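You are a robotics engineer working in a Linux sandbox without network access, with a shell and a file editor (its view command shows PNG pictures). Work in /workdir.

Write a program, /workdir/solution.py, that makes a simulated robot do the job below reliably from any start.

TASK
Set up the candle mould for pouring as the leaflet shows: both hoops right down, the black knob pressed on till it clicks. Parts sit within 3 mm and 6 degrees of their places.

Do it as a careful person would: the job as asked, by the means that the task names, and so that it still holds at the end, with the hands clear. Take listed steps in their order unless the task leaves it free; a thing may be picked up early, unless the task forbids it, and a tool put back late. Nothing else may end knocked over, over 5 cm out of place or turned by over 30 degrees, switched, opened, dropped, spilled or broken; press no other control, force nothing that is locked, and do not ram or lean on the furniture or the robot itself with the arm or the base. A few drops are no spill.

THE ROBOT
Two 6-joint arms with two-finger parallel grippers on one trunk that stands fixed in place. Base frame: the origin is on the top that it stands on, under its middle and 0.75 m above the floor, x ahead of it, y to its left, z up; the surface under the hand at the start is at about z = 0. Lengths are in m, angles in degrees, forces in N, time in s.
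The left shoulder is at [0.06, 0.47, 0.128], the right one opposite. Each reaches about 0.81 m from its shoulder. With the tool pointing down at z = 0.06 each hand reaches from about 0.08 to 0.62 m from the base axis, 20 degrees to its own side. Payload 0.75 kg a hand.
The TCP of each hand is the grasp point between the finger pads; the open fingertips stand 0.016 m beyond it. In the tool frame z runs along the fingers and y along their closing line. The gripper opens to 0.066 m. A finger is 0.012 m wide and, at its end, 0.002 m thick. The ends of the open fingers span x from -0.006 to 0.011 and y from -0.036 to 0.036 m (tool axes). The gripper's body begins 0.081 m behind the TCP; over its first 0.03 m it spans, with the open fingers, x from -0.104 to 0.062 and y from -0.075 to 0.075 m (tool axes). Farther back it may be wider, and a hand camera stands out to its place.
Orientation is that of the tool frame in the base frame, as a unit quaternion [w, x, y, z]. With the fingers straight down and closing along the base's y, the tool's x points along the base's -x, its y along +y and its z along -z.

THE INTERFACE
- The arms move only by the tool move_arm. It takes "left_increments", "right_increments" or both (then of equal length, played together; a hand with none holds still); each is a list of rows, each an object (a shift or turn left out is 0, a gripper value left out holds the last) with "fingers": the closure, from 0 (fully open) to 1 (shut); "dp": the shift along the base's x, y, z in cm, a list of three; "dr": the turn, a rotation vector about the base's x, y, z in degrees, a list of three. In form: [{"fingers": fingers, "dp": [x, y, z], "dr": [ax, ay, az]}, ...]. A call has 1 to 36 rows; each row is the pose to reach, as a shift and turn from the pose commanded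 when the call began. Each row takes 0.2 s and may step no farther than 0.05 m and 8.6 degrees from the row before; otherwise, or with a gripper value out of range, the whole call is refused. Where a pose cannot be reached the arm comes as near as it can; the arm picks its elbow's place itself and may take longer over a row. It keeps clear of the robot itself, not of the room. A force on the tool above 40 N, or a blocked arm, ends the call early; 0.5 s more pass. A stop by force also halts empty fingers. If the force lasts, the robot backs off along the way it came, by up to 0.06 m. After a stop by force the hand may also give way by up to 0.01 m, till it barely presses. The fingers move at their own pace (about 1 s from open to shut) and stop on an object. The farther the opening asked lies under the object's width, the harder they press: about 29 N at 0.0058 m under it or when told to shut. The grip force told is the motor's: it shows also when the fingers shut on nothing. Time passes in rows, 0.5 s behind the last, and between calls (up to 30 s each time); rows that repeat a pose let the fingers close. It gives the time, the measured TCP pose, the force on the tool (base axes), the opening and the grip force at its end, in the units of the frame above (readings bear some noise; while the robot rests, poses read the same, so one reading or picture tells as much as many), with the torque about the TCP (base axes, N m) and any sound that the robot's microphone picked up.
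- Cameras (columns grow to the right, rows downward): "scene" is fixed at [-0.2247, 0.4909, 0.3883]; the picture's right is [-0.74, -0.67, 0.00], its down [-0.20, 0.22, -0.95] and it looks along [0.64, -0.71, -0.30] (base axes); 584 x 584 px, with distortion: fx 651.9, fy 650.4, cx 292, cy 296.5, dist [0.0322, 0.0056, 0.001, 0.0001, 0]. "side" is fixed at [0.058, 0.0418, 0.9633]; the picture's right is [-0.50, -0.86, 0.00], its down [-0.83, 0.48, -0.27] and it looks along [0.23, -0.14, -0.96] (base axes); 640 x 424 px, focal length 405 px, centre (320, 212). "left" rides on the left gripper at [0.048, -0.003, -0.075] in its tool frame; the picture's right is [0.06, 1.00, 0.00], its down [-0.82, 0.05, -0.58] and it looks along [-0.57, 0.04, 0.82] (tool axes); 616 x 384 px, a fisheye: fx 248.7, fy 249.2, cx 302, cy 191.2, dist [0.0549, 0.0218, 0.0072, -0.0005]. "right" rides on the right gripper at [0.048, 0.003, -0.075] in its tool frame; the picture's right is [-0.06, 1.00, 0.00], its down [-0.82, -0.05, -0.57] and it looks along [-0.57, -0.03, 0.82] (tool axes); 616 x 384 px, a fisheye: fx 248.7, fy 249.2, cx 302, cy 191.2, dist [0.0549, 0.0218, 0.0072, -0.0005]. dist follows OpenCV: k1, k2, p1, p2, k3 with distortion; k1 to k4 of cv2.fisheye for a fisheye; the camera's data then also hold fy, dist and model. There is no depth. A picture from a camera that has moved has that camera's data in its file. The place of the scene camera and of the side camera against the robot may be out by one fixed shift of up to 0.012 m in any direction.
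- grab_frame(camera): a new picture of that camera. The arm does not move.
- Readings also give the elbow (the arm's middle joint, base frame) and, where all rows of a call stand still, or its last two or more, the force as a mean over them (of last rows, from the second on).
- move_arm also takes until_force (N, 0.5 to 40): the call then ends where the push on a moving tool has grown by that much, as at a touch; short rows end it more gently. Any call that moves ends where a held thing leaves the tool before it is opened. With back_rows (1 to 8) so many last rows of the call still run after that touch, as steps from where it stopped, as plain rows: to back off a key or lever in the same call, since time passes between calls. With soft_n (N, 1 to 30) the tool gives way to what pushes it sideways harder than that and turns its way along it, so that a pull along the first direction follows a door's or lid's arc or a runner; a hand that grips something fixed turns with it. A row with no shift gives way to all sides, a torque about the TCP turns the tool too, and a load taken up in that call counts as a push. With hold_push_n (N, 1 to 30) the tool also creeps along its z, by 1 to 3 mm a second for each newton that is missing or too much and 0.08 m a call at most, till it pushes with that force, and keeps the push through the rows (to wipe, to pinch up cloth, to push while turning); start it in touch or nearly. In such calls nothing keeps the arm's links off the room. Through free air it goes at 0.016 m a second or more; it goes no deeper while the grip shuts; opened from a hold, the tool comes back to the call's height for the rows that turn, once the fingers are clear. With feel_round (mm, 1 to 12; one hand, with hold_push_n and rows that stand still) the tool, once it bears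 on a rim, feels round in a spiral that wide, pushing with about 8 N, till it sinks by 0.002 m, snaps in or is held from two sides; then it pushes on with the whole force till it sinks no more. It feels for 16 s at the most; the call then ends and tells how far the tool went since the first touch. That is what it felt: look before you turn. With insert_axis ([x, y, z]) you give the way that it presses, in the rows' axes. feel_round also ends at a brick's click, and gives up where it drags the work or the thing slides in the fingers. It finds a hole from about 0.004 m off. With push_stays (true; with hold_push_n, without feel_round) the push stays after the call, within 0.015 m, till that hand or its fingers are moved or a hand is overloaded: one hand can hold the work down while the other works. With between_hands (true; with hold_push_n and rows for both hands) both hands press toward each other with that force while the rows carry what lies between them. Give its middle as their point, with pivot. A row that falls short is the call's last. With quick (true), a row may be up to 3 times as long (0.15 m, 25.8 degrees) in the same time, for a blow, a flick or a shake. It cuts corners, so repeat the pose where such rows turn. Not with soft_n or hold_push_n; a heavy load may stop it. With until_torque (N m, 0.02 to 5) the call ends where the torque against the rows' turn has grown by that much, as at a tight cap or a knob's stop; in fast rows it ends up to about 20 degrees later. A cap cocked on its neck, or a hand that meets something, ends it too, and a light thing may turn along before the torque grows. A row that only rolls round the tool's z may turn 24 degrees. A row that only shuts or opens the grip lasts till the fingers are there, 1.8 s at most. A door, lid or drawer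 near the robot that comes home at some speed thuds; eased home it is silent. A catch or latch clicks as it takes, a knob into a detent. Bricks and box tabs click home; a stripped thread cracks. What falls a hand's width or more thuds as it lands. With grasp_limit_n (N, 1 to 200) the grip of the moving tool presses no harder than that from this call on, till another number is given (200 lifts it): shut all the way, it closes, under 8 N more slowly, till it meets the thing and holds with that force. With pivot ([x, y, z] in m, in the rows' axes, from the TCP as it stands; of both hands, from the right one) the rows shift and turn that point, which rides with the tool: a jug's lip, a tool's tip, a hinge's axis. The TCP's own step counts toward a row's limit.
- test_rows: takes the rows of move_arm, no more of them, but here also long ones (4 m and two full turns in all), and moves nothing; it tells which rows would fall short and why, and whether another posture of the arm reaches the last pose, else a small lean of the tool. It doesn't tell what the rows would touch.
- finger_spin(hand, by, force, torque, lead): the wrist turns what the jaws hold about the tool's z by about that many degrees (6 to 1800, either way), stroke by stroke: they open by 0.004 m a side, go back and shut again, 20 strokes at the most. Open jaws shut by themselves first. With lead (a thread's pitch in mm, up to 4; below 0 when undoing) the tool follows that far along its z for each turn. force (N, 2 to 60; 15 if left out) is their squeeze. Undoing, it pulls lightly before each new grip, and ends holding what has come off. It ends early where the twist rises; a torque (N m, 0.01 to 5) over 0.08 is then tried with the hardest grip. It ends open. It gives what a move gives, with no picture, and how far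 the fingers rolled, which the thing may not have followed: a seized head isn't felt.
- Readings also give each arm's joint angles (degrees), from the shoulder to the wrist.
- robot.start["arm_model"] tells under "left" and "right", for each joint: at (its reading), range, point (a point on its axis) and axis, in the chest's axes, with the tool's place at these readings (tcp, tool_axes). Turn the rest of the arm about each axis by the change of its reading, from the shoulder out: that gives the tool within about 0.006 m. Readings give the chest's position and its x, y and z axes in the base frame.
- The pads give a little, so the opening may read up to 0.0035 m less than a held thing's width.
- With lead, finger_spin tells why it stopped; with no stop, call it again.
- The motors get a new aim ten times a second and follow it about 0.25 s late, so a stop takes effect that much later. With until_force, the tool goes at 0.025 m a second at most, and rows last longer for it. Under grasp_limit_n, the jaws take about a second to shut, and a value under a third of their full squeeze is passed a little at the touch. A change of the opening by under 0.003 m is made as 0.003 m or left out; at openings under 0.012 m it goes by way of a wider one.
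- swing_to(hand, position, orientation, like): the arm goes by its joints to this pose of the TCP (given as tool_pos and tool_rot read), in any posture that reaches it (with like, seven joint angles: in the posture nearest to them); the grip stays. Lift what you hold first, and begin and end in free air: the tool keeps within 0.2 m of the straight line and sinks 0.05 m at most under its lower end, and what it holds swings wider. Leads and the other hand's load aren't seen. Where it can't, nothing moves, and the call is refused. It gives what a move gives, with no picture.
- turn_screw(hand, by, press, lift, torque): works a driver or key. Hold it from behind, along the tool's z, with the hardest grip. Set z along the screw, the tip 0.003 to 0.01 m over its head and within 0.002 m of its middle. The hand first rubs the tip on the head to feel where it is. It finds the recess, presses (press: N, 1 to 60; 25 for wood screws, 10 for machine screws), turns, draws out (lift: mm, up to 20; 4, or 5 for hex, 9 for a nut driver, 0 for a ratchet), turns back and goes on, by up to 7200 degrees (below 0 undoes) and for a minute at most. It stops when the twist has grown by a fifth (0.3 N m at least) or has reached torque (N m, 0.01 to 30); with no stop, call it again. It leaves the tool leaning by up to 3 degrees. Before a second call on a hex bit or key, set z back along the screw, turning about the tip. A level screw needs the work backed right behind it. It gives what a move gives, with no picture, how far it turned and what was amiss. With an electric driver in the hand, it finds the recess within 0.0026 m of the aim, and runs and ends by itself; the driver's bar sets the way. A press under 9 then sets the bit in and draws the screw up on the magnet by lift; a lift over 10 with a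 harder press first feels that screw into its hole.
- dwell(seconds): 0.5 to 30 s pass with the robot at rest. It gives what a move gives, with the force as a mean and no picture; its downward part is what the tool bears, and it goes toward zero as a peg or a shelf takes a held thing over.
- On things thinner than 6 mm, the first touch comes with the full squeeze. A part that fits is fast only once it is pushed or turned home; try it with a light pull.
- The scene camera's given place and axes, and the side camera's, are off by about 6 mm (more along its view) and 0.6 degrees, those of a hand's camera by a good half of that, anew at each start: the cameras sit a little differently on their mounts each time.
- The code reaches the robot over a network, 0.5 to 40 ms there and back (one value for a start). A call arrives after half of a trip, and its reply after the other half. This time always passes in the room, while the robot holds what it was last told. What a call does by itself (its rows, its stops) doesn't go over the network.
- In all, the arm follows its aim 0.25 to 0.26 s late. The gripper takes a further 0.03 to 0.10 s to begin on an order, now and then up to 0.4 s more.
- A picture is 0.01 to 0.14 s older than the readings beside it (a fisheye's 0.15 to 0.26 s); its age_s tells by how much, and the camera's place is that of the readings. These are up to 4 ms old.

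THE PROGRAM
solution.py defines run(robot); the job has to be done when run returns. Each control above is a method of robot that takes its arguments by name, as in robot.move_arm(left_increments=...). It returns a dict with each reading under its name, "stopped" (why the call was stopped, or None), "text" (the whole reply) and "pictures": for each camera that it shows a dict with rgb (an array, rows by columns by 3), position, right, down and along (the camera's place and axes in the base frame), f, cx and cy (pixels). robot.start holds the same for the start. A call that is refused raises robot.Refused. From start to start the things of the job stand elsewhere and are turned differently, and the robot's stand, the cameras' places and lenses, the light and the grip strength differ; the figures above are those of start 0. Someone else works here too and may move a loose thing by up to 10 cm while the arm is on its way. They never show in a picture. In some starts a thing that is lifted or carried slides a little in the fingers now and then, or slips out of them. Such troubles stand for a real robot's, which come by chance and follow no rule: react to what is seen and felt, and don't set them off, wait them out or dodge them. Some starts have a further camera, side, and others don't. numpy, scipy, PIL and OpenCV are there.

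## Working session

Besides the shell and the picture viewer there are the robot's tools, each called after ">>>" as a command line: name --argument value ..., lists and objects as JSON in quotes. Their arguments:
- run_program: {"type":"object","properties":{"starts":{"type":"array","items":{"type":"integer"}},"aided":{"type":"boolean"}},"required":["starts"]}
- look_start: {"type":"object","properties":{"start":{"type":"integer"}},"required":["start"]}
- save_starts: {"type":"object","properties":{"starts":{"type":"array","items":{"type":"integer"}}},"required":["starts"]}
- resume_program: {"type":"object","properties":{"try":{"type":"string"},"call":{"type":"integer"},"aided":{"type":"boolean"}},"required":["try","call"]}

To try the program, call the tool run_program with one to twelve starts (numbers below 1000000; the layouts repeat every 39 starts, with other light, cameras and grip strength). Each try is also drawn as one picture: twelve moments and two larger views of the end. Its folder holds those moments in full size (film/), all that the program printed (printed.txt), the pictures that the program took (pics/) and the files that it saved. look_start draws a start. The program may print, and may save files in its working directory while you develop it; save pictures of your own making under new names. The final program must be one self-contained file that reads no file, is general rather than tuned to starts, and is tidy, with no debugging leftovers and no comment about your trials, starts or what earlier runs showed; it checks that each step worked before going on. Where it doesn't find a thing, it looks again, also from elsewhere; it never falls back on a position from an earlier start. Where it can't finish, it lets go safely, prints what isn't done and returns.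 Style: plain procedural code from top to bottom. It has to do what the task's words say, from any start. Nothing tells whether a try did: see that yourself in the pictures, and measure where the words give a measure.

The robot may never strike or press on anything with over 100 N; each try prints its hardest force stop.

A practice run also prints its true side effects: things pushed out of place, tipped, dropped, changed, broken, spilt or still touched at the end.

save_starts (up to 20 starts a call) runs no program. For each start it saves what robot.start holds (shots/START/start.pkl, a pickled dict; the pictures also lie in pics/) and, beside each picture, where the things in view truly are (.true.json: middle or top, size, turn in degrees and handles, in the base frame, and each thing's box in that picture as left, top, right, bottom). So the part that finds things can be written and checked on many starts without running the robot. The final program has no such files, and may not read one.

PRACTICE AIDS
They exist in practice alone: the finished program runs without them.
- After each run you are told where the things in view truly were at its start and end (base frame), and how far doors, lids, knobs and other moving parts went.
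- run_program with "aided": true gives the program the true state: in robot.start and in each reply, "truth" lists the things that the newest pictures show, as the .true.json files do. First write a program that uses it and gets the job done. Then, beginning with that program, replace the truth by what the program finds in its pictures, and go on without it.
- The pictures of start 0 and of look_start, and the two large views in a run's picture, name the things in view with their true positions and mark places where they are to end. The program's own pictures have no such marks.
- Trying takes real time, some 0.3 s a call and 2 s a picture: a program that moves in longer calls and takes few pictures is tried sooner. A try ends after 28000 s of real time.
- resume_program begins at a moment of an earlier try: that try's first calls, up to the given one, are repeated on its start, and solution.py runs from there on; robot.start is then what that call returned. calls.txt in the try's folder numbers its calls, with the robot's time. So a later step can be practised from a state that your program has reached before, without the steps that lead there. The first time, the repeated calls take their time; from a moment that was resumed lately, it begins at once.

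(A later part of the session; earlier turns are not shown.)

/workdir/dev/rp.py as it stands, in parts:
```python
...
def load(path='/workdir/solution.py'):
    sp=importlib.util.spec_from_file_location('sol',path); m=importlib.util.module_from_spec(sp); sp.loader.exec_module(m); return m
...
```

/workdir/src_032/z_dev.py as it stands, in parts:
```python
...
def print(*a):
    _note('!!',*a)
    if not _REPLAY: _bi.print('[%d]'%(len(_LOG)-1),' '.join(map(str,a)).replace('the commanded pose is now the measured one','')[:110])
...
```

>>> run_program --starts '[432,433,434,435,436,437,438]' --aided false

```text
start 432: the program ran to its end; ended at 522 s after 227 calls; force stops 0; side effects: none; picture: runs/042_start432/film.png
truly, at the start (base frame, m): wick pin middle [0.435, -0.157, 0.087], turned 83.0 degrees; mould half middle [0.179, -0.029, 0.059], turned -88.0 degrees; mould half middle [0.178, 0.077, 0.059], turned 162.0 degrees; large hoop middle [0.175, -0.257, 0.017], turned 175.0 degrees; small hoop middle [0.232, -0.402, 0.017], turned 128.0 degrees; pouring collar middle [0.475, -0.074, 0.023], turned -166.0 degrees; centring bar middle [0.373, -0.43, 0.016], turned 30.0 degrees; wick knob middle [0.353, 0.123, 0.02], turned -122.0 degrees; tea towel middle [0.371, 0.5, 0.003], its own corners [[0.486, 0.667, 0.001], [0.481, 0.665, 0.003], [0.482, 0.659, 0.004], [0.482, 0.654, 0.006]], 26% lying open; mould base middle [0.315, -0.115, 0.022], turned -90.0 degrees; mould kit board middle [0.335, -0.115, 0.011], turned -90.0 degrees
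truly, at the end (base frame, m): wick pin middle [0.315, -0.115, 0.093], turned 101.0 degrees; mould half middle [0.315, -0.126, 0.075], turned -90.0 degrees; mould half middle [0.315, -0.103, 0.075], turned 90.0 degrees; large hoop middle [0.316, -0.115, 0.043], turned -179.0 degrees; small hoop middle [0.315, -0.115, 0.095], turned -172.0 degrees; pouring collar middle [0.315, -0.115, 0.127], turned -168.0 degrees; centring bar middle [0.315, -0.115, 0.148], turned 89.0 degrees; wick knob middle [0.315, -0.115, 0.168], turned -122.0 degrees; tea towel middle [0.371, 0.5, 0.003], its own corners [[0.486, 0.667, 0.001], [0.481, 0.665, 0.003], [0.482, 0.659, 0.004], [0.482, 0.654, 0.006]], 26% lying open
small hoop: it isn't where it was
knob: the right hand can't reach [0.038 0.239 0.053]
The mould is set up.

start 433: the program ran to its end; ended at 588 s after 247 calls; force stops 0; side effects: none; picture: runs/042_start433/film.png
truly, at the start (base frame, m): wick pin middle [0.419, -0.256, 0.087], turned 161.0 degrees; mould half middle [0.246, 0.01, 0.059], turned 124.0 degrees; mould half middle [0.246, 0.16, 0.059], turned -64.0 degrees; large hoop middle [0.277, -0.217, 0.017], turned 94.0 degrees; small hoop middle [0.353, -0.376, 0.017], turned 144.0 degrees; pouring collar middle [0.503, -0.304, 0.023], turned 73.0 degrees; centring bar middle [0.459, -0.421, 0.016], turned -122.0 degrees; wick knob middle [0.396, 0.186, 0.02], turned 12.0 degrees; tea towel middle [0.421, 0.5, 0.003], its own corners [[0.536, 0.667, 0.001], [0.531, 0.665, 0.003], [0.532, 0.659, 0.004], [0.532, 0.654, 0.006]], 26% lying open
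truly, at the end (base frame, m): wick pin middle [0.365, -0.115, 0.093], turned 176.0 degrees; mould half middle [0.365, -0.127, 0.075], turned -90.0 degrees; mould half middle [0.365, -0.104, 0.075], turned 90.0 degrees; large hoop middle [0.365, -0.115, 0.043], turned 33.0 degrees; small hoop middle [0.366, -0.115, 0.095], turned 175.0 degrees; pouring collar middle [0.366, -0.114, 0.127], turned 118.0 degrees; centring bar middle [0.366, -0.114, 0.148], turned -91.0 degrees; wick knob middle [0.365, -0.115, 0.168], turned -33.0 degrees; tea towel middle [0.421, 0.5, 0.003], its own corners [[0.536, 0.667, 0.001], [0.531, 0.665, 0.003], [0.532, 0.659, 0.004], [0.532, 0.654, 0.006]], 26% lying open
The mould is set up.

start 434: the program ran to its end; ended at 780 s after 355 calls; force stops 0; side effects: none; picture: runs/042_start434/film.png
truly, at the start (base frame, m): wick pin middle [0.488, -0.029, 0.087], turned -169.0 degrees; mould half middle [0.277, 0.102, 0.059], turned 164.0 degrees; mould half middle [0.33, 0.063, 0.059], turned 96.0 degrees; large hoop middle [0.315, -0.245, 0.017], turned -90.0 degrees; small hoop middle [0.23, -0.316, 0.017], turned 3.0 degrees; pouring collar middle [0.513, -0.196, 0.023], turned -60.0 degrees; centring bar middle [0.493, -0.37, 0.016], turned 52.0 degrees; wick knob middle [0.385, 0.119, 0.02], turned 63.0 degrees; tea towel middle [0.422, 0.5, 0.003], its own corners [[0.536, 0.667, 0.001], [0.531, 0.665, 0.003], [0.532, 0.658, 0.004], [0.532, 0.654, 0.006]], 26% lying open; mould base middle [0.365, -0.115, 0.022], turned -90.0 degrees; mould kit board middle [0.385, -0.115, 0.011], turned -90.0 degrees
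truly, at the end (base frame, m): wick pin middle [0.365, -0.115, 0.093], turned -173.0 degrees; mould half middle [0.366, -0.126, 0.075], turned -90.0 degrees; mould half middle [0.365, -0.103, 0.075], turned 90.0 degrees; large hoop middle [0.366, -0.114, 0.043], turned -45.0 degrees; small hoop middle [0.365, -0.114, 0.095], turned 2.0 degrees; pouring collar middle [0.365, -0.115, 0.127], turned -90.0 degrees; centring bar middle [0.366, -0.115, 0.148], turned 90.0 degrees; wick knob middle [0.365, -0.115, 0.168], turned 18.0 degrees; tea towel middle [0.422, 0.5, 0.003], its own corners [[0.536, 0.667, 0.001], [0.531, 0.665, 0.003], [0.532, 0.658, 0.004], [0.532, 0.654, 0.006]], 26% lying open
The mould is set up.

start 435: the program ran to its end; ended at 670 s after 309 calls; force stops 0; side effects: none; picture: runs/042_start435/film.png
truly, at the start (base frame, m): wick pin middle [0.521, 0.016, 0.087], turned 25.0 degrees; mould half middle [0.318, 0.17, 0.059], turned 142.0 degrees; mould half middle [0.233, 0.002, 0.059], turned -101.0 degrees; large hoop middle [0.237, -0.302, 0.017], turned 91.0 degrees; small hoop middle [0.314, -0.362, 0.017], turned 179.0 degrees; pouring collar middle [0.51, -0.229, 0.023], turned -155.0 degrees; centring bar middle [0.408, -0.423, 0.016], turned 145.0 degrees; wick knob middle [0.413, 0.146, 0.02], turned -54.0 degrees; tea towel middle [0.422, 0.5, 0.003], its own corners [[0.536, 0.667, 0.001], [0.531, 0.665, 0.003], [0.532, 0.658, 0.004], [0.532, 0.654, 0.006]], 26% lying open; mould base middle [0.365, -0.115, 0.022], turned -90.0 degrees; mould kit board middle [0.385, -0.115, 0.011], turned -90.0 degrees; mould leaflet middle [0.67, -0.115, 0.133], turned -90.0 degrees
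truly, at the end (base frame, m): wick pin middle [0.366, -0.115, 0.093], turned 43.0 degrees; mould half middle [0.366, -0.104, 0.075], turned 89.0 degrees; mould half middle [0.365, -0.127, 0.075], turned -90.0 degrees; large hoop middle [0.365, -0.115, 0.043], turned 99.0 degrees; small hoop middle [0.365, -0.115, 0.095], turned -165.0 degrees; pouring collar middle [0.365, -0.114, 0.127], turned -110.0 degrees; centring bar middle [0.365, -0.115, 0.148], turned -90.0 degrees; wick knob middle [0.366, -0.115, 0.168], turned -105.0 degrees; tea towel middle [0.422, 0.5, 0.003], its own corners [[0.536, 0.667, 0.001], [0.531, 0.665, 0.003], [0.532, 0.658, 0.004], [0.532, 0.654, 0.006]], 26% lying open
The mould is set up.

start 436: the program ran to its end; ended at 596 s after 252 calls; force stops 0; side effects: none; picture: runs/042_start436/film.png
truly, at the start (base frame, m): wick pin middle [0.487, 0.064, 0.087], turned 135.0 degrees; mould half middle [0.257, -0.131, 0.059], turned 175.0 degrees; mould half middle [0.224, 0.03, 0.059], turned 82.0 degrees; large hoop middle [0.303, -0.223, 0.017], turned 61.0 degrees; small hoop middle [0.243, -0.35, 0.017], turned -18.0 degrees; pouring collar middle [0.468, -0.222, 0.023], turned 100.0 degrees; centring bar middle [0.47, -0.398, 0.016], turned 124.0 degrees; wick knob middle [0.485, 0.149, 0.02], turned -12.0 degrees; tea towel middle [0.422, 0.5, 0.003], its own corners [[0.536, 0.667, 0.001], [0.531, 0.665, 0.003], [0.532, 0.658, 0.004], [0.532, 0.654, 0.006]], 26% lying open; mould base middle [0.365, -0.115, 0.022], turned -90.0 degrees; mould kit board middle [0.385, -0.115, 0.011], turned -90.0 degrees
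truly, at the end (base frame, m): wick pin middle [0.365, -0.115, 0.093], turned 35.0 degrees; mould half middle [0.365, -0.103, 0.075], turned 90.0 degrees; mould half middle [0.365, -0.126, 0.075], turned -90.0 degrees; large hoop middle [0.365, -0.115, 0.043], turned -166.0 degrees; small hoop middle [0.364, -0.115, 0.095], turned -1.0 degrees; pouring collar middle [0.365, -0.115, 0.127], turned 125.0 degrees; centring bar middle [0.364, -0.116, 0.148], turned -90.0 degrees; wick knob middle [0.364, -0.116, 0.168], turned -71.0 degrees; tea towel middle [0.422, 0.5, 0.003], its own corners [[0.536, 0.667, 0.001], [0.531, 0.665, 0.003], [0.532, 0.658, 0.004], [0.532, 0.654, 0.006]], 26% lying open
bar: the right arm was stopped: stopped in row 5 (right hand): the held thing left the tool; the commanded pose is now the measured one
The mould is set up.

start 437: the program ran to its end; ended at 606 s after 251 calls; force stops 0; side effects: none; picture: runs/042_start437/film.png
truly, at the start (base frame, m): wick pin middle [0.498, 0.078, 0.087], turned 35.0 degrees; mould half middle [0.268, -0.091, 0.059], turned -31.0 degrees; mould half middle [0.343, 0.145, 0.059], turned -169.0 degrees; large hoop middle [0.239, -0.226, 0.017], turned -177.0 degrees; small hoop middle [0.223, -0.322, 0.017], turned -83.0 degrees; pouring collar middle [0.508, -0.055, 0.023], turned -27.0 degrees; centring bar middle [0.507, -0.375, 0.016], turned -115.0 degrees; wick knob middle [0.416, 0.209, 0.02], turned 41.0 degrees; mould base middle [0.365, -0.115, 0.022], turned -90.0 degrees; mould kit board middle [0.385, -0.115, 0.011], turned -90.0 degrees; mould leaflet middle [0.67, -0.115, 0.133], turned -90.0 degrees
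truly, at the end (base frame, m): wick pin middle [0.365, -0.115, 0.093], turned 139.0 degrees; mould half middle [0.365, -0.126, 0.075], turned -90.0 degrees; mould half middle [0.365, -0.103, 0.075], turned 90.0 degrees; large hoop middle [0.365, -0.115, 0.043], turned -176.0 degrees; small hoop middle [0.366, -0.115, 0.095], turned -83.0 degrees; pouring collar middle [0.366, -0.114, 0.127], turned -27.0 degrees; centring bar middle [0.365, -0.115, 0.148], turned 90.0 degrees; wick knob middle [0.365, -0.115, 0.168], turned -4.0 degrees; tea towel middle [0.421, 0.5, 0.003], its own corners [[0.536, 0.667, 0.001], [0.531, 0.665, 0.003], [0.532, 0.659, 0.004], [0.532, 0.654, 0.006]], 26% lying open
The mould is set up.

start 438: the program ran to its end; ended at 573 s after 244 calls; force stops 0; side effects: none; picture: runs/042_start438/film.png
truly, at the start (base frame, m): wick pin middle [0.474, -0.029, 0.087], turned 27.0 degrees; mould half middle [0.17, -0.085, 0.059], turned -40.0 degrees; mould half middle [0.21, 0.151, 0.059], turned -57.0 degrees; large hoop middle [0.186, -0.308, 0.017], turned 107.0 degrees; small hoop middle [0.298, -0.421, 0.017], turned -40.0 degrees; pouring collar middle [0.442, -0.266, 0.023], turned -56.0 degrees; centring bar middle [0.365, -0.34, 0.023], turned -90.0 degrees; wick knob middle [0.357, 0.128, 0.02], turned 82.0 degrees; tea towel middle [0.372, 0.5, 0.003], its own corners [[0.486, 0.667, 0.001], [0.481, 0.665, 0.003], [0.482, 0.658, 0.004], [0.482, 0.654, 0.006]], 26% lying open; mould base middle [0.315, -0.115, 0.022], turned -90.0 degrees; mould kit board middle [0.335, -0.115, 0.011], turned -90.0 degrees; mould leaflet middle [0.62, -0.115, 0.133], turned -90.0 degrees
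truly, at the end (base frame, m): wick pin middle [0.315, -0.115, 0.093], turned 42.0 degrees; mould half middle [0.315, -0.127, 0.075], turned -89.0 degrees; mould half middle [0.315, -0.103, 0.075], turned 91.0 degrees; large hoop middle [0.315, -0.115, 0.043], turned 108.0 degrees; small hoop middle [0.316, -0.115, 0.095], turned 3.0 degrees; pouring collar middle [0.316, -0.115, 0.127], turned 4.0 degrees; centring bar middle [0.315, -0.115, 0.148], turned -90.0 degrees; wick knob middle [0.315, -0.115, 0.168], turned 52.0 degrees; tea towel middle [0.372, 0.5, 0.003], its own corners [[0.486, 0.667, 0.001], [0.481, 0.665, 0.003], [0.482, 0.658, 0.004], [0.482, 0.654, 0.006]], 26% lying open; mould base middle [0.315, -0.115, 0.022], turned -90.0 degrees
The mould is set up.
```

View /workdir/runs/041_start429/film.png

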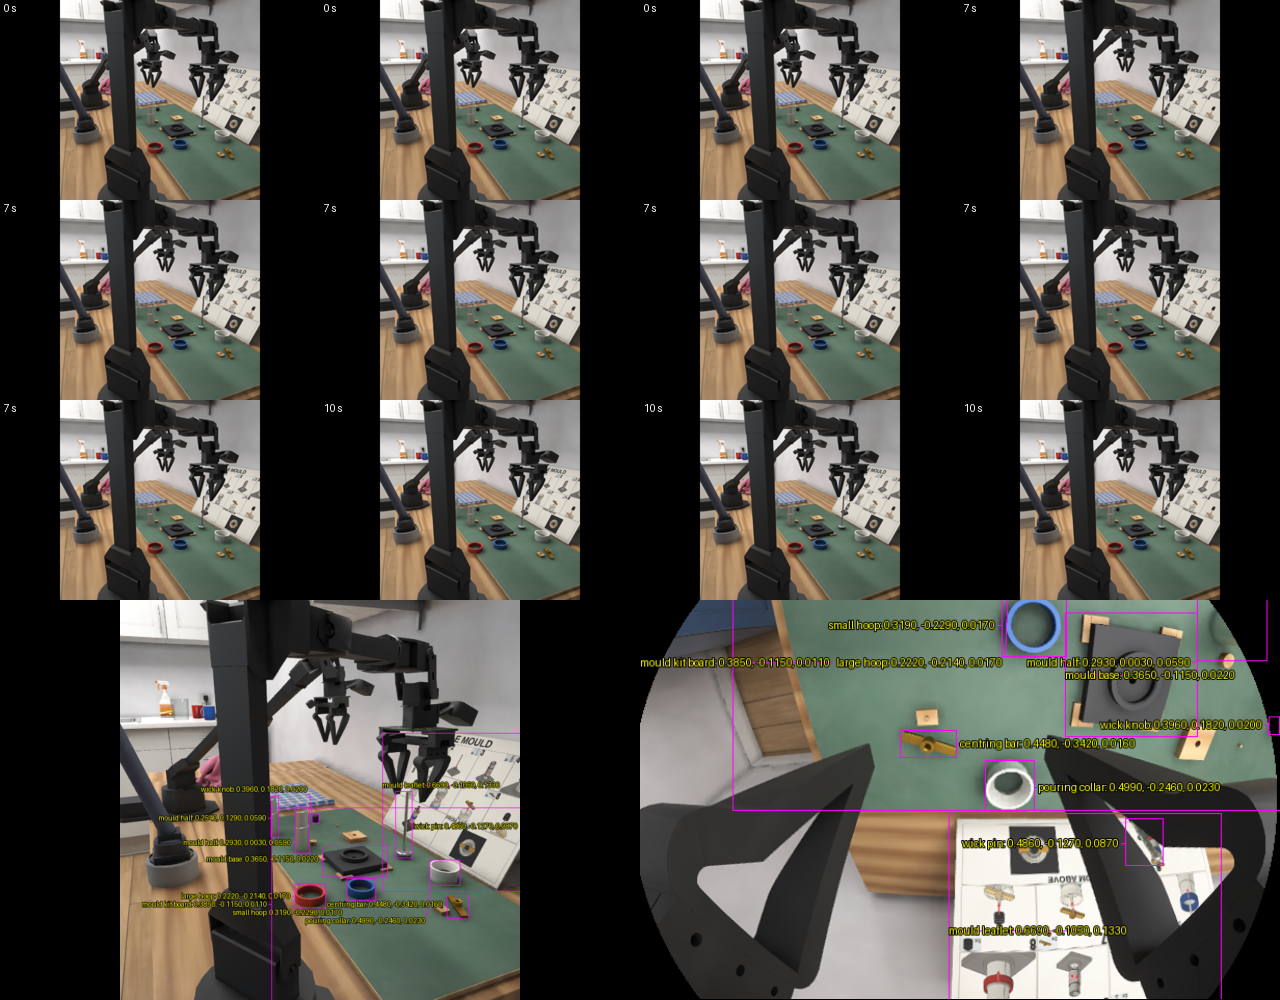

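View /workdir/runs/041_start430/film.png

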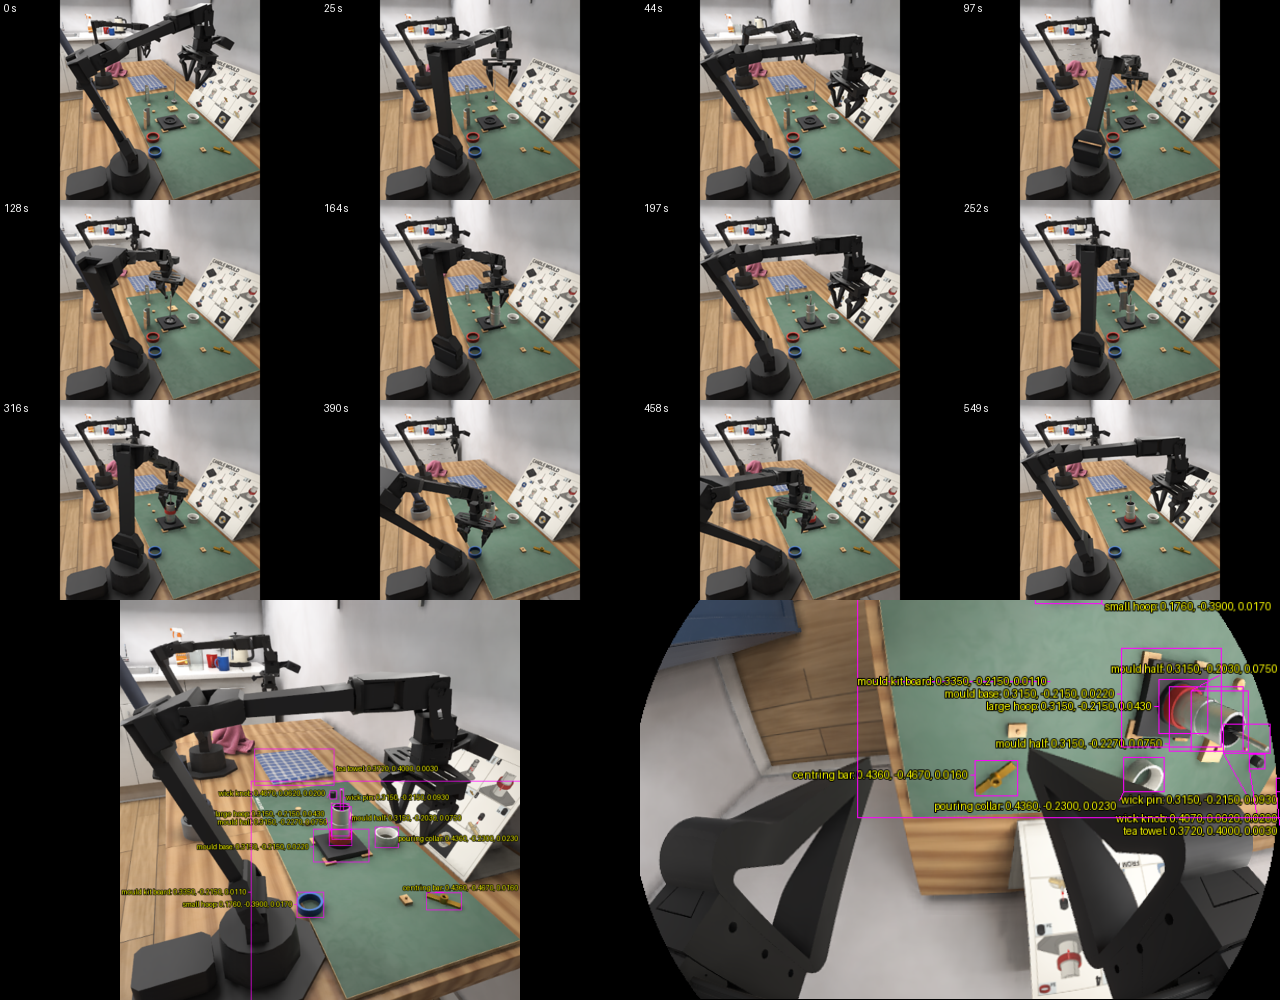

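```bash
cd /workdir; cat runs/041_start429/calls.txt; ls runs/041_start429/pics; tail -70 runs/041_start430/calls.txt | tr '\n' ';'; echo; cat build.sh final.sh; ls src dev; cat dev/ed.py
```

```text
1 6.9 s move_arm
2 7.8 s move_arm
3 8.7 s move_arm
4 9.5 s move_arm
5 10.4 s move_arm
000_left.json
000_left.png
000_right.json
000_right.png
000_scene.json
000_scene.png
000_side.json
000_side.png
187 431.5 s move_arm;188 434.4 s move_arm;189 434.4 s grab_frame;190 436.4 s move_arm;191 437.8 s move_arm;192 441.3 s move_arm;193 444.0 s move_arm;194 444.0 s grab_frame;195 446.0 s move_arm;196 447.4 s move_arm;197 449.1 s move_arm;198 450.8 s move_arm;199 450.8 s grab_frame;200 452.6 s move_arm;201 453.9 s move_arm;202 457.6 s move_arm;203 460.1 s move_arm;204 460.1 s grab_frame;205 462.2 s move_arm;206 463.5 s move_arm;207 466.8 s move_arm;208 469.1 s move_arm;209 469.1 s grab_frame;210 471.2 s move_arm;211 472.5 s move_arm;212 474.2 s move_arm;213 475.9 s move_arm;214 476.0 s grab_frame;215 477.8 s move_arm;216 479.1 s move_arm;217 480.8 s move_arm;218 482.6 s move_arm;219 482.6 s grab_frame;220 484.4 s move_arm;221 485.7 s move_arm;222 489.3 s move_arm;223 491.8 s move_arm;224 491.8 s grab_frame;225 493.9 s move_arm;226 495.2 s move_arm;227 498.7 s move_arm;228 501.3 s move_arm;229 501.3 s grab_frame;230 503.4 s move_arm;231 504.7 s move_arm;232 506.4 s move_arm;233 508.2 s move_arm;234 508.2 s grab_frame;235 510.1 s move_arm;236 511.4 s move_arm;237 514.7 s move_arm;238 517.1 s move_arm;239 517.1 s grab_frame;240 519.1 s move_arm;241 520.4 s move_arm;242 522.4 s move_arm;243 523.9 s move_arm;244 523.9 s grab_frame;245 525.8 s move_arm;246 527.1 s move_arm;247 530.4 s move_arm;248 532.7 s move_arm;249 532.7 s grab_frame;250 534.8 s move_arm;251 536.1 s move_arm;252 539.4 s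 move_arm;253 541.7 s move_arm;254 541.7 s grab_frame;255 543.8 s move_arm;256 549.4 s move_arm;
#!/bin/bash
cd /workdir; cat src/[a-w]_*.py src/${1:-x_run}.py src/z_dev.py > solution.py
#!/bin/bash
cd /workdir; python3 - <<'PY'
import glob,re
parts=[open(f).read().strip('\n') for f in sorted(glob.glob('src/[a-w]_*.py'))+['src/x_run.py']]
s='\n\n\n'.join(parts)+'\n'
s=re.sub(r'^ +trace\(.*\)\n','',s,flags=re.M)
open('solution.py','w').write(s)
PY
dev:
G2.pkl
V.pkl
W.pkl
an1.py
an2.py
an3.py
ba.py
cam.py
collect.py
cover.py
ed.py
geo.py
heldstat.py
hook_bar.py
hook_drop.py
hook_drop2.py
hook_drop3.py
hook_topple.py
jstat.py
kin.py
lib0.py
lib1.py
mksv.py
mont.py
plan39.py
quick.py
replay.py
rp.py
rstat.py
show.py
sv
t1.py
t10.py
t11.py
t12.py
t13.py
t14.py
t15.py
t16.py
t17.py
t18.py
t19.py
t2.py
t20.py
t21.py
t22.py
t23.py
t24.py
t25.py
t26.py
t27.py
t28.py
t29.py
t3.py
t30.py
t31.py
t32.py
t33.py
t34.py
t35.py
t36.py
t37.py
t38.py
t39.py
t4.py
t40.py
t41.py
t42.py
t43.py
t44.py
t45.py
t46.py
t47.py
t48.py
t49.py
t5.py
t50.py
t51.py
t52.py
t6.py
t7.py
t8.py
t9.py
unused.py
vis.py
zoom.py

src:
a_shapes.py
b_vision.py
c_arms.py
d_find.py
e_plan.py
f_do.py
x_run.py
x_survey.py
z_dev.py
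def sub(path, a, b, n=1):
    path='/workdir/src/'+path; s=open(path).read(); assert s.count(a)>=1, (path,a); assert n is None or s.count(a)==n, (path,a,s.count(a)); open(path,'w').write(s.replace(a,b))
def fn(path, name, new, upto=None):
    """replace top-level function name (through upto) by new text"""
    import re
    path='/workdir/src/'+path; s=open(path).read(); i=s.index('def '+name+'('); k=s.index('def '+upto+'(') if upto else i
    m=re.search(r'\n\n\n(?=\S)',s[k:]); j=k+m.end() if m else len(s)
    open(path,'w').write(s[:i]+(new.strip('\n')+'\n\n\n' if new.strip() else '')+s[j:])
```

>>> save_starts --starts '[429,430]'

```text
shots/429: start.pkl, pics/000_scene.true.json, pics/000_right.true.json, pics/000_left.true.json, pics/000_side.true.json
shots/430: start.pkl, pics/000_scene.true.json, pics/000_right.true.json, pics/000_left.true.json, pics/000_side.true.json
```

```bash
cd /workdir; cat src/z_dev.py; python3 - <<'PY'
import pickle,glob,numpy as np
np.set_printoptions(suppress=True,linewidth=200)
s=pickle.load(open('shots/429/start.pkl','rb'))
print(s['text'][:1200])
for h in ('left','right'):
    print(h,[ (j['at'],j['range']) for j in s['arm_model'][h]['joints']] if 'joints' in s['arm_model'][h] else s['arm_model'][h].keys())
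fs=sorted(glob.glob('shots/*/start.pkl'),key=lambda f:int(f.split('/')[1]))
print(len(fs))
for f in fs:
    s=pickle.load(open(f,'rb'))
    print(f.split('/')[1], np.round(s['left_tool_pos'],2), np.round(s['left_joint angles']).astype(int), np.round(s['right_tool_pos'],2), np.round(s['right_joint angles']).astype(int))
PY
```

```text
# ======== development harness (not part of the final program)
import pickle as _pk, os as _os, time as _time, copy as _copy, builtins as _bi
_LOG=[]; _HOOK=[]; _OUT=[]
_REPLAY=_os.environ.get('REPLAY')
def _note(*a):
    t=' '.join(str(x) for x in a); _OUT.append(t)
    if _REPLAY: _bi.print(t)
def print(*a):
    _note('!!',*a)
    if not _REPLAY: _bi.print('[%d]'%(len(_LOG)-1),' '.join(map(str,a)).replace('the commanded pose is now the measured one','')[:110])
def trace(tag,*a):
    for h in _HOOK: h(tag,*a)
class _Rec:
    def __init__(s,robot): s._r=robot; s.start=robot.start; s.Refused=robot.Refused; _LOG.append(('start',{},robot.start))
    def __getattr__(s,n):
        f=getattr(s._r,n)
        def call(**k):
            r=f(**k); _LOG.append((n,k,r))
            ex=[l for l in r['text'].split('\n') if not l.startswith(('t:','left_','right_','chest','left joints','right joints'))]
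            if n!='grab_frame' and (ex or r['stopped']): _note('  call',len(_LOG)-1,ex)
            return r
        return call
_run=run
def run(robot):
    t0=_time.process_time()
    try: _run(_Rec(robot))
    except Exception:
        import traceback; _note(traceback.format_exc()); print(traceback.format_exc().strip().split('\n')[-1])
    finally:
        _note('cpu %.0f s, calls %d, pictures %d'%(_time.process_time()-t0,len(_LOG)-1,_npic()))
        if not _REPLAY: _pk.dump(_LOG,open('log.pkl','wb')); open('notes.txt','w').write('\n'.join(_OUT)+'\n')
def _say(tag,*a):
    f=lambda v,k=1e3: '('+' '.join('%.1f'%(x*k) for x in v)+')'
    if tag=='settle': _note('  settle',a[0],f(a[1]))
    if tag=='register' and (a[1]['fit']<0.45 or a[2]<6 and norm(relative(a[1],a[0])['p']-a[0]['p'])>0.003): _note('  register pic%d %.2f/%.0f'%(_npic(),a[1]['fit'],a[1]['support']),f(relative(a[1],a[0])['p']-a[0]['p']))
    if tag in('fit','judge'): _note('  %s pic%d %s %.2f/%.0f'%(tag,_npic(),a[1].get('name'),a[1]['fit'],a[1]['support']),f(a[1]['p']),'moved',f(a[1]['p']-a[2]['p']),f(rotvec(a[1]['R']@a[2]['R'].T),1/DEG))
    if tag=='held':
        h=relative(a[0]['tool'],a[1]); _note('  held pic%d %s %.2f/%.0f'%(_npic(),a[1]['name'],a[1]['fit'],a[1]['support']),'at',f(a[1]['p']),'change',f(h['p']-a[2]['p']),f(rotvec(h['R']@a[2]['R'].T),1/DEG))
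    if tag=='base' and norm(a[1]['p']-SCENE['base']['p'])>0.0007: _note('  base %.2f/%.0f'%(a[1]['fit'],a[1]['support']),f(a[1]['p']))
    if tag=='take': _note('  take',a[0],'%.2f'%a[1],a[2],a[3] and 'tilt %.0f open %.0f pinch %s'%(tilt_of(a[3])/DEG,a[3]['opening']*1e3,f(a[3]['pinch'])),f(PARTS[a[0]]['p']))
    if tag=='shut': _note('  shut %.1f'%(a[1]*1e3))
    if tag=='foot': _note('  foot',a[0],f(a[1]['p']),_LOG[-1][2]['left_contact_force' if ARM['left']['holds'] else 'right_contact_force'])
    if tag=='mark':
        _note('== %s (call %d, pic %d)'%(a[0],len(_LOG)-1,_npic()))
        if not _REPLAY: _pk.dump((ARM,SCENE,PARTS,LAST_SEEN),open('mark_%d.pkl'%(len(_LOG)-1),'wb'))
def _npic(): return sum(n=='grab_frame' for n,k,r in _LOG)
def _resume(robot,path):
    a,s,p,l=_pk.load(open('/workdir/runs/'+path,'rb')); PARTS.clear(); LAST_SEEN.clear(); ARM.update(a); SCENE.update(s); PARTS.update(p); LAST_SEEN.update(l)
_HOOK.append(_say)

def standing(kind, spot, yaw=0.0):
    return dict(body(SHAPES[kind], np.r_[spot, MAT], rz(yaw)), kind=kind)
t: 0.0
left_tool_pos: [0.2872, -0.0057, 0.2186]
left_tool_rot: [-0.005, 0.003, 1.0, 0.01]
left_contact_force: [-0.1, 0.1, -1.0]
left_wrist_torque: [0.09, 0.01, -0.02]
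left_opening: 0.0661
left_gripper_force: 0.1
left_joint angles: [64.4, 50.2, 0.0, 11.0, 0.1, 120.0, 64.0]
left_elbow: [0.176, 0.2281, 0.274]
right_tool_pos: [0.3683, -0.2921, 0.2222]
right_tool_rot: [-0.009, -0.002, 1.0, -0.004]
right_contact_force: [-0.1, 1.1, 0.8]
right_wrist_torque: [0.02, -0.01, 0.0]
right_opening: 0.0661
right_gripper_force: 0.0
right_joint angles: [29.9, 0.0, 0.0, 91.2, 0.1, 89.9, 29.7]
right_elbow: [0.1119, -0.44, 0.428]
chest position: [-0.0001, -0.0001, 0.128]
chest axes: [[1.0, 0.0004, 0.0], [-0.0004, 1.0, 0.0], [0.0, 0.0, 1.0]]
left dict_keys(['at', 'range', 'point', 'axis', 'slides', 'tcp', 'tool_axes'])
right dict_keys(['at', 'range', 'point', 'axis', 'slides', 'tcp', 'tool_axes'])
41
0 [0.29 0.01 0.22] [ 64  38   0  34   0 110  63] [ 0.39 -0.43  0.25] [ 7 -5  0 92  0 94  7]
1 [0.4  0.47 0.3 ] [  0  -2   0  79   0 104   0] [ 0.28 -0.31  0.3 ] [ 36 -14   0  90   0 104  36]
2 [0.4  0.47 0.27] [ 0 -3  0 87  0 98  0] [ 0.29 -0.36  0.27] [ 26 -18   0 100   0  99  26]
3 [0.4  0.47 0.26] [ 0 -4  0 89  0 96  0] [ 0.31 -0.44  0.26] [  7 -19   0 103   0  97   7]
4 [0.39 0.47 0.2 ] [ 0 -4  0 99  0 86  0] [ 0.29 -0.3   0.34] [ 36 -10   0  80   0 111  36]
5 [ 0.29 -0.    0.22] [ 64  44   0  24   0 114  64] [ 0.3  -0.3   0.35] [ 36  -8   0  75   0 114  36]
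6 [0.29 0.   0.22] [ 64  40   0  30   0 111  63] [ 0.29 -0.3   0.32] [ 36 -10   0  83   0 108  36]
7 [0.29 0.02 0.22] [ 63  34   0  42   0 106  63] [ 0.3  -0.29  0.34] [ 36  -8   0  77   0 112  36]
8 [0.29 0.01 0.22] [ 64  37   0  36   0 108  63] [ 0.32 -0.27  0.28] [ 38  -4   0  84   0 100  38]
9 [ 0.29 -0.    0.22] [ 64  44   0  23   0 114  64] [ 0.43 -0.41  0.25] [ 9  3  0 82  0 96  9]
10 [ 0.29 -0.    0.22] [ 64  48   0  14   0 118  64] [ 0.24 -0.37  0.28] [ 28 -27   0 106   0 102  28]
11 [0.35 0.04 0.22] [ 56  41   0  28   0 112  56] [ 0.3  -0.33  0.27] [ 30 -15   0  97   0  99  30]
12 [0.29 0.   0.22] [ 64  43   0  25   0 113  64] [ 0.35 -0.44  0.33] [  5  -8   0  79   0 110   5]
13 [0.4  0.47 0.3 ] [  0  -2   0  79   0 104   0] [ 0.32 -0.35  0.3 ] [ 24 -12   0  89   0 105  24]
14 [0.4  0.47 0.2 ] [ 0 -4  0 99  0 86  0] [ 0.28 -0.31  0.34] [ 36 -12   0  80   0 112  36]
15 [0.39 0.47 0.2 ] [ 0 -4  0 99  0 86  0] [ 0.27 -0.32  0.34] [ 35 -15   0  83   0 112  35]
16 [0.39 0.47 0.2 ] [ 0 -4  0 99  0 86  0] [ 0.29 -0.35  0.32] [ 28 -15   0  88   0 108  27]
17 [0.4  0.47 0.27] [ 0 -3  0 85  0 99  0] [ 0.37 -0.44  0.28] [  5  -8   0  90   0 100   5]
18 [0.4  0.47 0.29] [  0  -2   0  80   0 103   0] [ 0.32 -0.27  0.3 ] [ 37  -4   0  82   0 104  37]
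19 [0.29 0.02 0.22] [ 63  35   0  40   0 107  63] [ 0.37 -0.43  0.27] [ 7 -9  0 91  0 99  7]
20 [ 0.29 -0.    0.22] [ 64  45   0  21   0 115  64] [ 0.27 -0.41  0.35] [ 17 -22   0  89   0 114  17]
21 [0.35 0.05 0.22] [ 56  37   0  36   0 108  55] [ 0.32 -0.27  0.32] [ 38  -4   0  77   0 108  37]
22 [0.29 0.02 0.22] [ 63  36   0  38   0 107  63] [ 0.38 -0.33  0.26] [24 -2  0 87  0 96 23]
23 [0.39 0.47 0.2 ] [  0  -4   0 100   0  85   0] [ 0.31 -0.4   0.31] [ 15 -17   0  92   0 106  15]
24 [0.29 0.02 0.22] [ 63  35   0  39   0 107  63] [ 0.4  -0.38  0.25] [15 -1  0 87  0 94 15]
25 [0.39 0.47 0.2 ] [ 0 -4  0 99  0 86  0] [ 0.26 -0.36  0.31] [ 28 -22   0  97   0 106  27]
26 [0.35 0.03 0.22] [ 56  49   0  14   0 119  56] [ 0.37 -0.31  0.26] [27 -2  0 87  0 96 27]
27 [0.39 0.47 0.2 ] [ 0 -4  0 99  0 86  0] [ 0.33 -0.39  0.33] [ 16 -12   0  83   0 110  16]
28 [0.4  0.47 0.26] [ 0 -4  0 88  0 97  0] [ 0.36 -0.41  0.27] [12 -9  0 92  0 97 12]
29 [0.39 0.47 0.2 ] [ 0 -4  0 99  0 86  0] [ 0.29 -0.3   0.32] [ 36 -11   0  84   0 108  36]
30 [0.39 0.47 0.2 ] [ 0 -4  0 99  0 86  0] [ 0.29 -0.38  0.34] [ 22 -17   0  85   0 112  22]
31 [0.4  0.47 0.24] [ 0 -4  0 91  0 94  0] [ 0.32 -0.4   0.25] [ 16 -16   0 102   0  94  15]
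32 [0.35 0.04 0.22] [ 56  41   0  29   0 111  56] [ 0.33 -0.26  0.26] [38 -2  0 87  0 96 38]
33 [0.39 0.47 0.2 ] [ 0 -4  0 99  0 86  0] [ 0.31 -0.42  0.34] [ 12 -15   0  84   0 112  11]
34 [0.29 0.02 0.22] [ 63  34   0  40   0 106  63] [ 0.38 -0.42  0.25] [ 9 -6  0 93  0 94  9]
35 [0.4  0.47 0.28] [  0  -3   0  83   0 101   0] [ 0.36 -0.45  0.29] [  4 -10   0  89   0 102   4]
36 [0.39 0.47 0.2 ] [ 0 -4  0 99  0 86  0] [ 0.32 -0.49  0.35] [ -4 -13   0  80   0 114  -4]
37 [ 0.29 -0.    0.22] [ 64  47   0  18   0 117  64] [ 0.35 -0.28  0.29] [ 33  -2   0  81   0 102  32]
38 [0.39 0.47 0.2 ] [ 0 -4  0 99  0 86  0] [ 0.31 -0.28  0.32] [ 37  -6   0  78   0 109  37]
429 [ 0.29 -0.01  0.22] [ 64  50   0  11   0 120  64] [ 0.37 -0.29  0.22] [30  0  0 91  0 90 30]
430 [0.39 0.47 0.2 ] [ 0 -4  0 99  0 86  0] [ 0.3  -0.44  0.32] [  8 -20   0  92   0 108   8]
```

```bash
cd /workdir; cp solution.py src_032/final_042.py; cp -r src src_042; ./build.sh; grep -n "hook\|_HOOK" solution.py | head; cat src/x_run.py; cat dev/replay.py; cat dev/plan39.py
```

```text
1966:_LOG=[]; _HOOK=[]; _OUT=[]
1975:    for h in _HOOK: h(tag,*a)
2012:_HOOK.append(_say)


def find_parts(robot, cams):
    """Find all the parts before a hand goes down among them.  One that doesn't show is sought again in its turn."""
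    for name in reversed(KINDS):
        find(cams, name)
    for name in KINDS:
        if name not in PARTS:
            try:
                search(robot, name, 1)
            except RuntimeError as trouble:
                print(f"{name}: {trouble}")


def stand_clear(robot):
    """Put back what is still held and take both hands away."""
    for attempt in range(4):
        try:
            if attempt:
                recover(robot)
            for hand in sorted(HANDS, key=lambda hand: not ARM[hand]["holds"]):
                if ARM[hand]["holds"]:
                    put_back(robot, hand)
                retire(robot, hand)
            return
        except RuntimeError as trouble:
            print(f"clearing up: {trouble}")


def run(robot):
    """Install the parts in the leaflet's order.  The bar may turn as the knob goes on, so it is seen to once more."""
    wake(robot)
    todo = [*KINDS, "bar"]
    try:
        find_parts(robot, get_bearings(robot))
        while todo and install(robot, todo[0]):
            todo.pop(0)
    except Exception as trouble:
        print(f"{todo[0]}: {trouble}")
    stand_clear(robot)
    print("Not done: " + ", ".join(dict.fromkeys(todo)) if todo else "The mould is set up.")
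from rp import *
S=load(); ims=[]
want=[int(a) for a in sys.argv[2:] if a.isdigit()]
def hook(tag,*a):
    if tag in('fit','held') and S._npic() in want:
        cam,b=a[0],a[1]; e=S.seen_edges(cam,b,S.surroundings(cam,b.get('name')))
        e2=S.seen_edges(cam,S.body(S.BOARD+S.BASE),S.things(cam))
        ims.append(draw(cam,[(e['uv'],(255,0,255)),(e2['uv'],(0,255,255))] if 'raw' not in sys.argv else [],3 if 'z' in sys.argv else 1.5,(190,10,420,220) if 'z' in sys.argv else (90,0,520,300),text=f'{S._npic()} {tag}'))
S._HOOK.append(hook)
try: S.run(Fake(sys.argv[1]))
except End: pass
if ims: tile(ims,3)
from rp import *
import json,time
from multiprocessing import Pool
S=load(); S._HOOK[:]=[]
from t10 import truth,NAME
def setup(n):
    st=pickle.load(open(f'/workdir/shots/{n}/start.pkl','rb'))
    class R: start=st
    S.wake(R); T=truth(n); b=[np.array(t['centre']) for t in T if t['name']=='mould base'][0]*[1,1,0]
    for h in S.HANDS: S.ARM[h]['errors'][6:9]=S.SHOULDER[h]-b
    hs=[t for t in T if t['name']=='mould half']
    for name,kind in S.KINDS.items():
        t=hs.pop() if kind=='half' and hs else next((t for t in T if t['name']==NAME[kind] and kind!='half'),None)
        if t is None: print(n,'no',name); continue
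        if kind=='pin' and t['p'][2]<0.07:
            ax=np.array({14:(-.995,.02,-.1),22:(.92,.02,.39),32:(.04,-.995,-.1)}[n]); R=S.rz(np.arctan2(ax[1],ax[0]))@S.ry(np.arccos(ax[2]))
            S.PARTS[name]=dict(S.body(S.SHAPES[kind],t['p']-R[:,2]*.078,R),kind=kind,name=name); continue
        S.PARTS[name]=dict(S.standing(kind,t['p'][:2],np.radians(t['yaw'])),name=name)
    for h in S.HANDS: move(h,S.robot_pose(h,*S.PARK[h]))
def move(h,pose): S.ARM[h]['q']=S.joints_to(h,pose)
S.go=lambda robot,h,poses,**k: move(h,poses[-1])
def trav(h,goal,op):
    o='left' if h=='right' else 'right'; home=S.robot_pose(o,*S.PARK[o])
    if S.norm(S.tool_of(o)['p']-home['p'])>.03: S.route(o,home,.066); move(o,home)
    r=S.route(h,goal,op); move(h,goal); return max(p['p'][2] for p in r)
def one(n):
    setup(n); out=f'{n:2}'; t0=time.time()
    for name,kind in S.KINDS.items():
        out+=' |'
        if name in S.PARTS:
          try:
            for k in range(4):
                cost,h,held=S.take_plan(name,S.PARTS[name],S.obstacles(name),S.HANDS,2)
                if h is None: out+=' NONE'; break
                tilt=np.degrees(np.arccos(-held['R'][2,2])); out+=f' {h[0].upper()}'+(f'{tilt:.0f}' if tilt>1 else '')+(f'({cost:.1f})' if cost%3>.7 or cost>6 else '')+('w' if held['width']<.004 else '')+('n' if held['opening']-held['width']<.0085 else '')
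                hv=S.hover(S.PARTS[name],held)
                if not S.in_sight(h,hv,S.PARTS[name]['p']): out+='v'; trav(h,S.viewpoint(h,S.PARTS[name]['p'],.05,.2),.066)
                trav(h,hv,held['opening']); move(h,S.raised(S.tool_for(S.PARTS.pop(name),held),.02)); S.ARM[h]['holds']=held=dict(held,name=name)
                c,yaw=S.seat_plan(h,name,held,S.obstacles(name))
                if c<=S.DETOUR[kind]:
                    trav(h,S.over_base(h,S.SEATS[name]['clear'],yaw,(55 if kind=="half" else 0,0)),held['width']); S.ARM[h]['holds']=None
                    se=S.SEATS[name]; S.PARTS[name]=dict(S.body(S.SHAPES[kind],S.UP*se['rest']*1e-3,S.rz(yaw)),kind=kind,name=name)
                    move(h,S.tool_for(dict(p=S.UP*se['stages'][-1]*1e-3,R=S.rz(yaw)),held)); S.withdraw(None,h); trav("right",S.viewpoint("right",S.PARTS[name]["p"],.09,.16 if se["rest"]<100 else .21,-35*S.DEG),.066); trav("right",S.viewpoint("right",S.PARTS[name]["p"],.09,.16 if se["rest"]<100 else .21,35*S.DEG),.066); break
                pl=S.rest_plan(h,held,name); trav(h,S.raised(S.tool_for(S.landing(pl,held),held),.02),held['width']); S.ARM[h]['holds']=None; S.PARTS[name]=dict(pl,name=name); move(h,S.hover(pl,held))
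          except Exception as e:
            import traceback; out+=' ERR '+str(e)[:40]+str([(f.name,f.lineno) for f in traceback.extract_tb(e.__traceback__)]); S.ARM[h]['holds']=None; move(h,S.robot_pose(h,*S.PARK[h]))
        else: out+=' -'
        se=S.SEATS[name]; S.PARTS[name]=dict(S.body(S.SHAPES[kind],S.UP*se['rest']*1e-3,S.rz(np.radians(se.get('yaws',[0])[0]))),kind=kind,name=name)
    return out+' %.0fs'%(time.time()-t0)
if __name__=='__main__':
    with Pool(2) as p:
        for o in p.imap(one,[int(a) for a in sys.argv[1:]] or [n for n in range(39) if n!=36]): print(o)
```

>>> run_program --starts '[429,430]' --aided false

```text
start 429: the program ran to its end; ended at 10 s after 5 calls; force stops 0; side effects: none; picture: runs/044_start429/film.png
truly, at the start (base frame, m): wick pin middle [0.486, -0.127, 0.087], turned 5.0 degrees; mould half middle [0.293, 0.003, 0.059], turned -43.0 degrees; mould half middle [0.254, 0.129, 0.059], turned -46.0 degrees; large hoop middle [0.222, -0.214, 0.017], turned 58.0 degrees; small hoop middle [0.319, -0.229, 0.017], turned 72.0 degrees; pouring collar middle [0.499, -0.246, 0.023], turned 115.0 degrees; centring bar middle [0.448, -0.342, 0.016], turned -111.0 degrees; wick knob middle [0.396, 0.182, 0.02], turned 13.0 degrees; mould base middle [0.365, -0.115, 0.022], turned -90.0 degrees; mould kit board middle [0.385, -0.115, 0.011], turned -90.0 degrees; mould leaflet middle [0.669, -0.105, 0.133], turned -91.0 degrees
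truly, at the end (base frame, m): wick pin middle [0.486, -0.127, 0.087], turned 5.0 degrees; mould half middle [0.293, 0.003, 0.059], turned -43.0 degrees; mould half middle [0.254, 0.129, 0.059], turned -46.0 degrees; large hoop middle [0.222, -0.214, 0.017], turned 58.0 degrees; small hoop middle [0.319, -0.229, 0.017], turned 72.0 degrees; pouring collar middle [0.499, -0.246, 0.023], turned 115.0 degrees; centring bar middle [0.448, -0.342, 0.016], turned -111.0 degrees; wick knob middle [0.396, 0.182, 0.02], turned 13.0 degrees; mould base middle [0.365, -0.115, 0.022], turned -90.0 degrees; mould kit board middle [0.385, -0.115, 0.011], turned -90.0 degrees; mould leaflet middle [0.669, -0.105, 0.133], turned -91.0 degrees
[1] pin: the left arm was stopped: stopped in row 29 (left hand): the arm was blocked; 
[2] clearing up: the left arm was stopped: a row fell short
[3] clearing up: the left arm was stopped: a row fell short
[4] clearing up: the left arm was stopped: a row fell short
[5] clearing up: the left arm was stopped: a row fell short
[5] Not done: pin, first half, second half, large hoop, small hoop, collar, bar, knob

start 430: the program ran to its end; ended at 535 s after 218 calls; force stops 0; side effects: none; picture: runs/044_start430/film.png
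truly, at the start (base frame, m): wick pin middle [0.43, -0.009, 0.087], turned -45.0 degrees; mould half middle [0.286, 0.071, 0.059], turned -8.0 degrees; mould half middle [0.196, -0.203, 0.059], turned 141.0 degrees; large hoop middle [0.198, -0.299, 0.017], turned -140.0 degrees; small hoop middle [0.176, -0.39, 0.017], turned -95.0 degrees; pouring collar middle [0.436, -0.23, 0.023], turned -32.0 degrees; centring bar middle [0.436, -0.467, 0.016], turned -50.0 degrees; wick knob middle [0.407, 0.062, 0.02], turned -43.0 degrees; tea towel middle [0.372, 0.4, 0.003], its own corners [[0.486, 0.567, 0.001], [0.481, 0.565, 0.003], [0.482, 0.559, 0.004], [0.482, 0.554, 0.006]], 26% lying open; mould base middle [0.315, -0.215, 0.022], turned -90.0 degrees; mould kit board middle [0.335, -0.215, 0.011], turned -90.0 degrees
truly, at the end (base frame, m): wick pin middle [0.315, -0.215, 0.093], turned -60.0 degrees; mould half middle [0.315, -0.203, 0.075], turned 91.0 degrees; mould half middle [0.315, -0.226, 0.075], turned -89.0 degrees; large hoop middle [0.315, -0.214, 0.043], turned 173.0 degrees; small hoop middle [0.315, -0.214, 0.095], turned -95.0 degrees; pouring collar middle [0.314, -0.215, 0.127], turned -2.0 degrees; centring bar middle [0.314, -0.215, 0.148], turned 90.0 degrees; wick knob middle [0.315, -0.215, 0.168], turned -58.0 degrees; tea towel middle [0.372, 0.4, 0.003], its own corners [[0.486, 0.567, 0.001], [0.481, 0.565, 0.003], [0.482, 0.559, 0.004], [0.482, 0.554, 0.006]], 26% lying open; mould base middle [0.315, -0.215, 0.022], turned -90.0 degrees; mould kit board middle [0.335, -0.215, 0.011], turned -90.0 degrees
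[218] The mould is set up.
```

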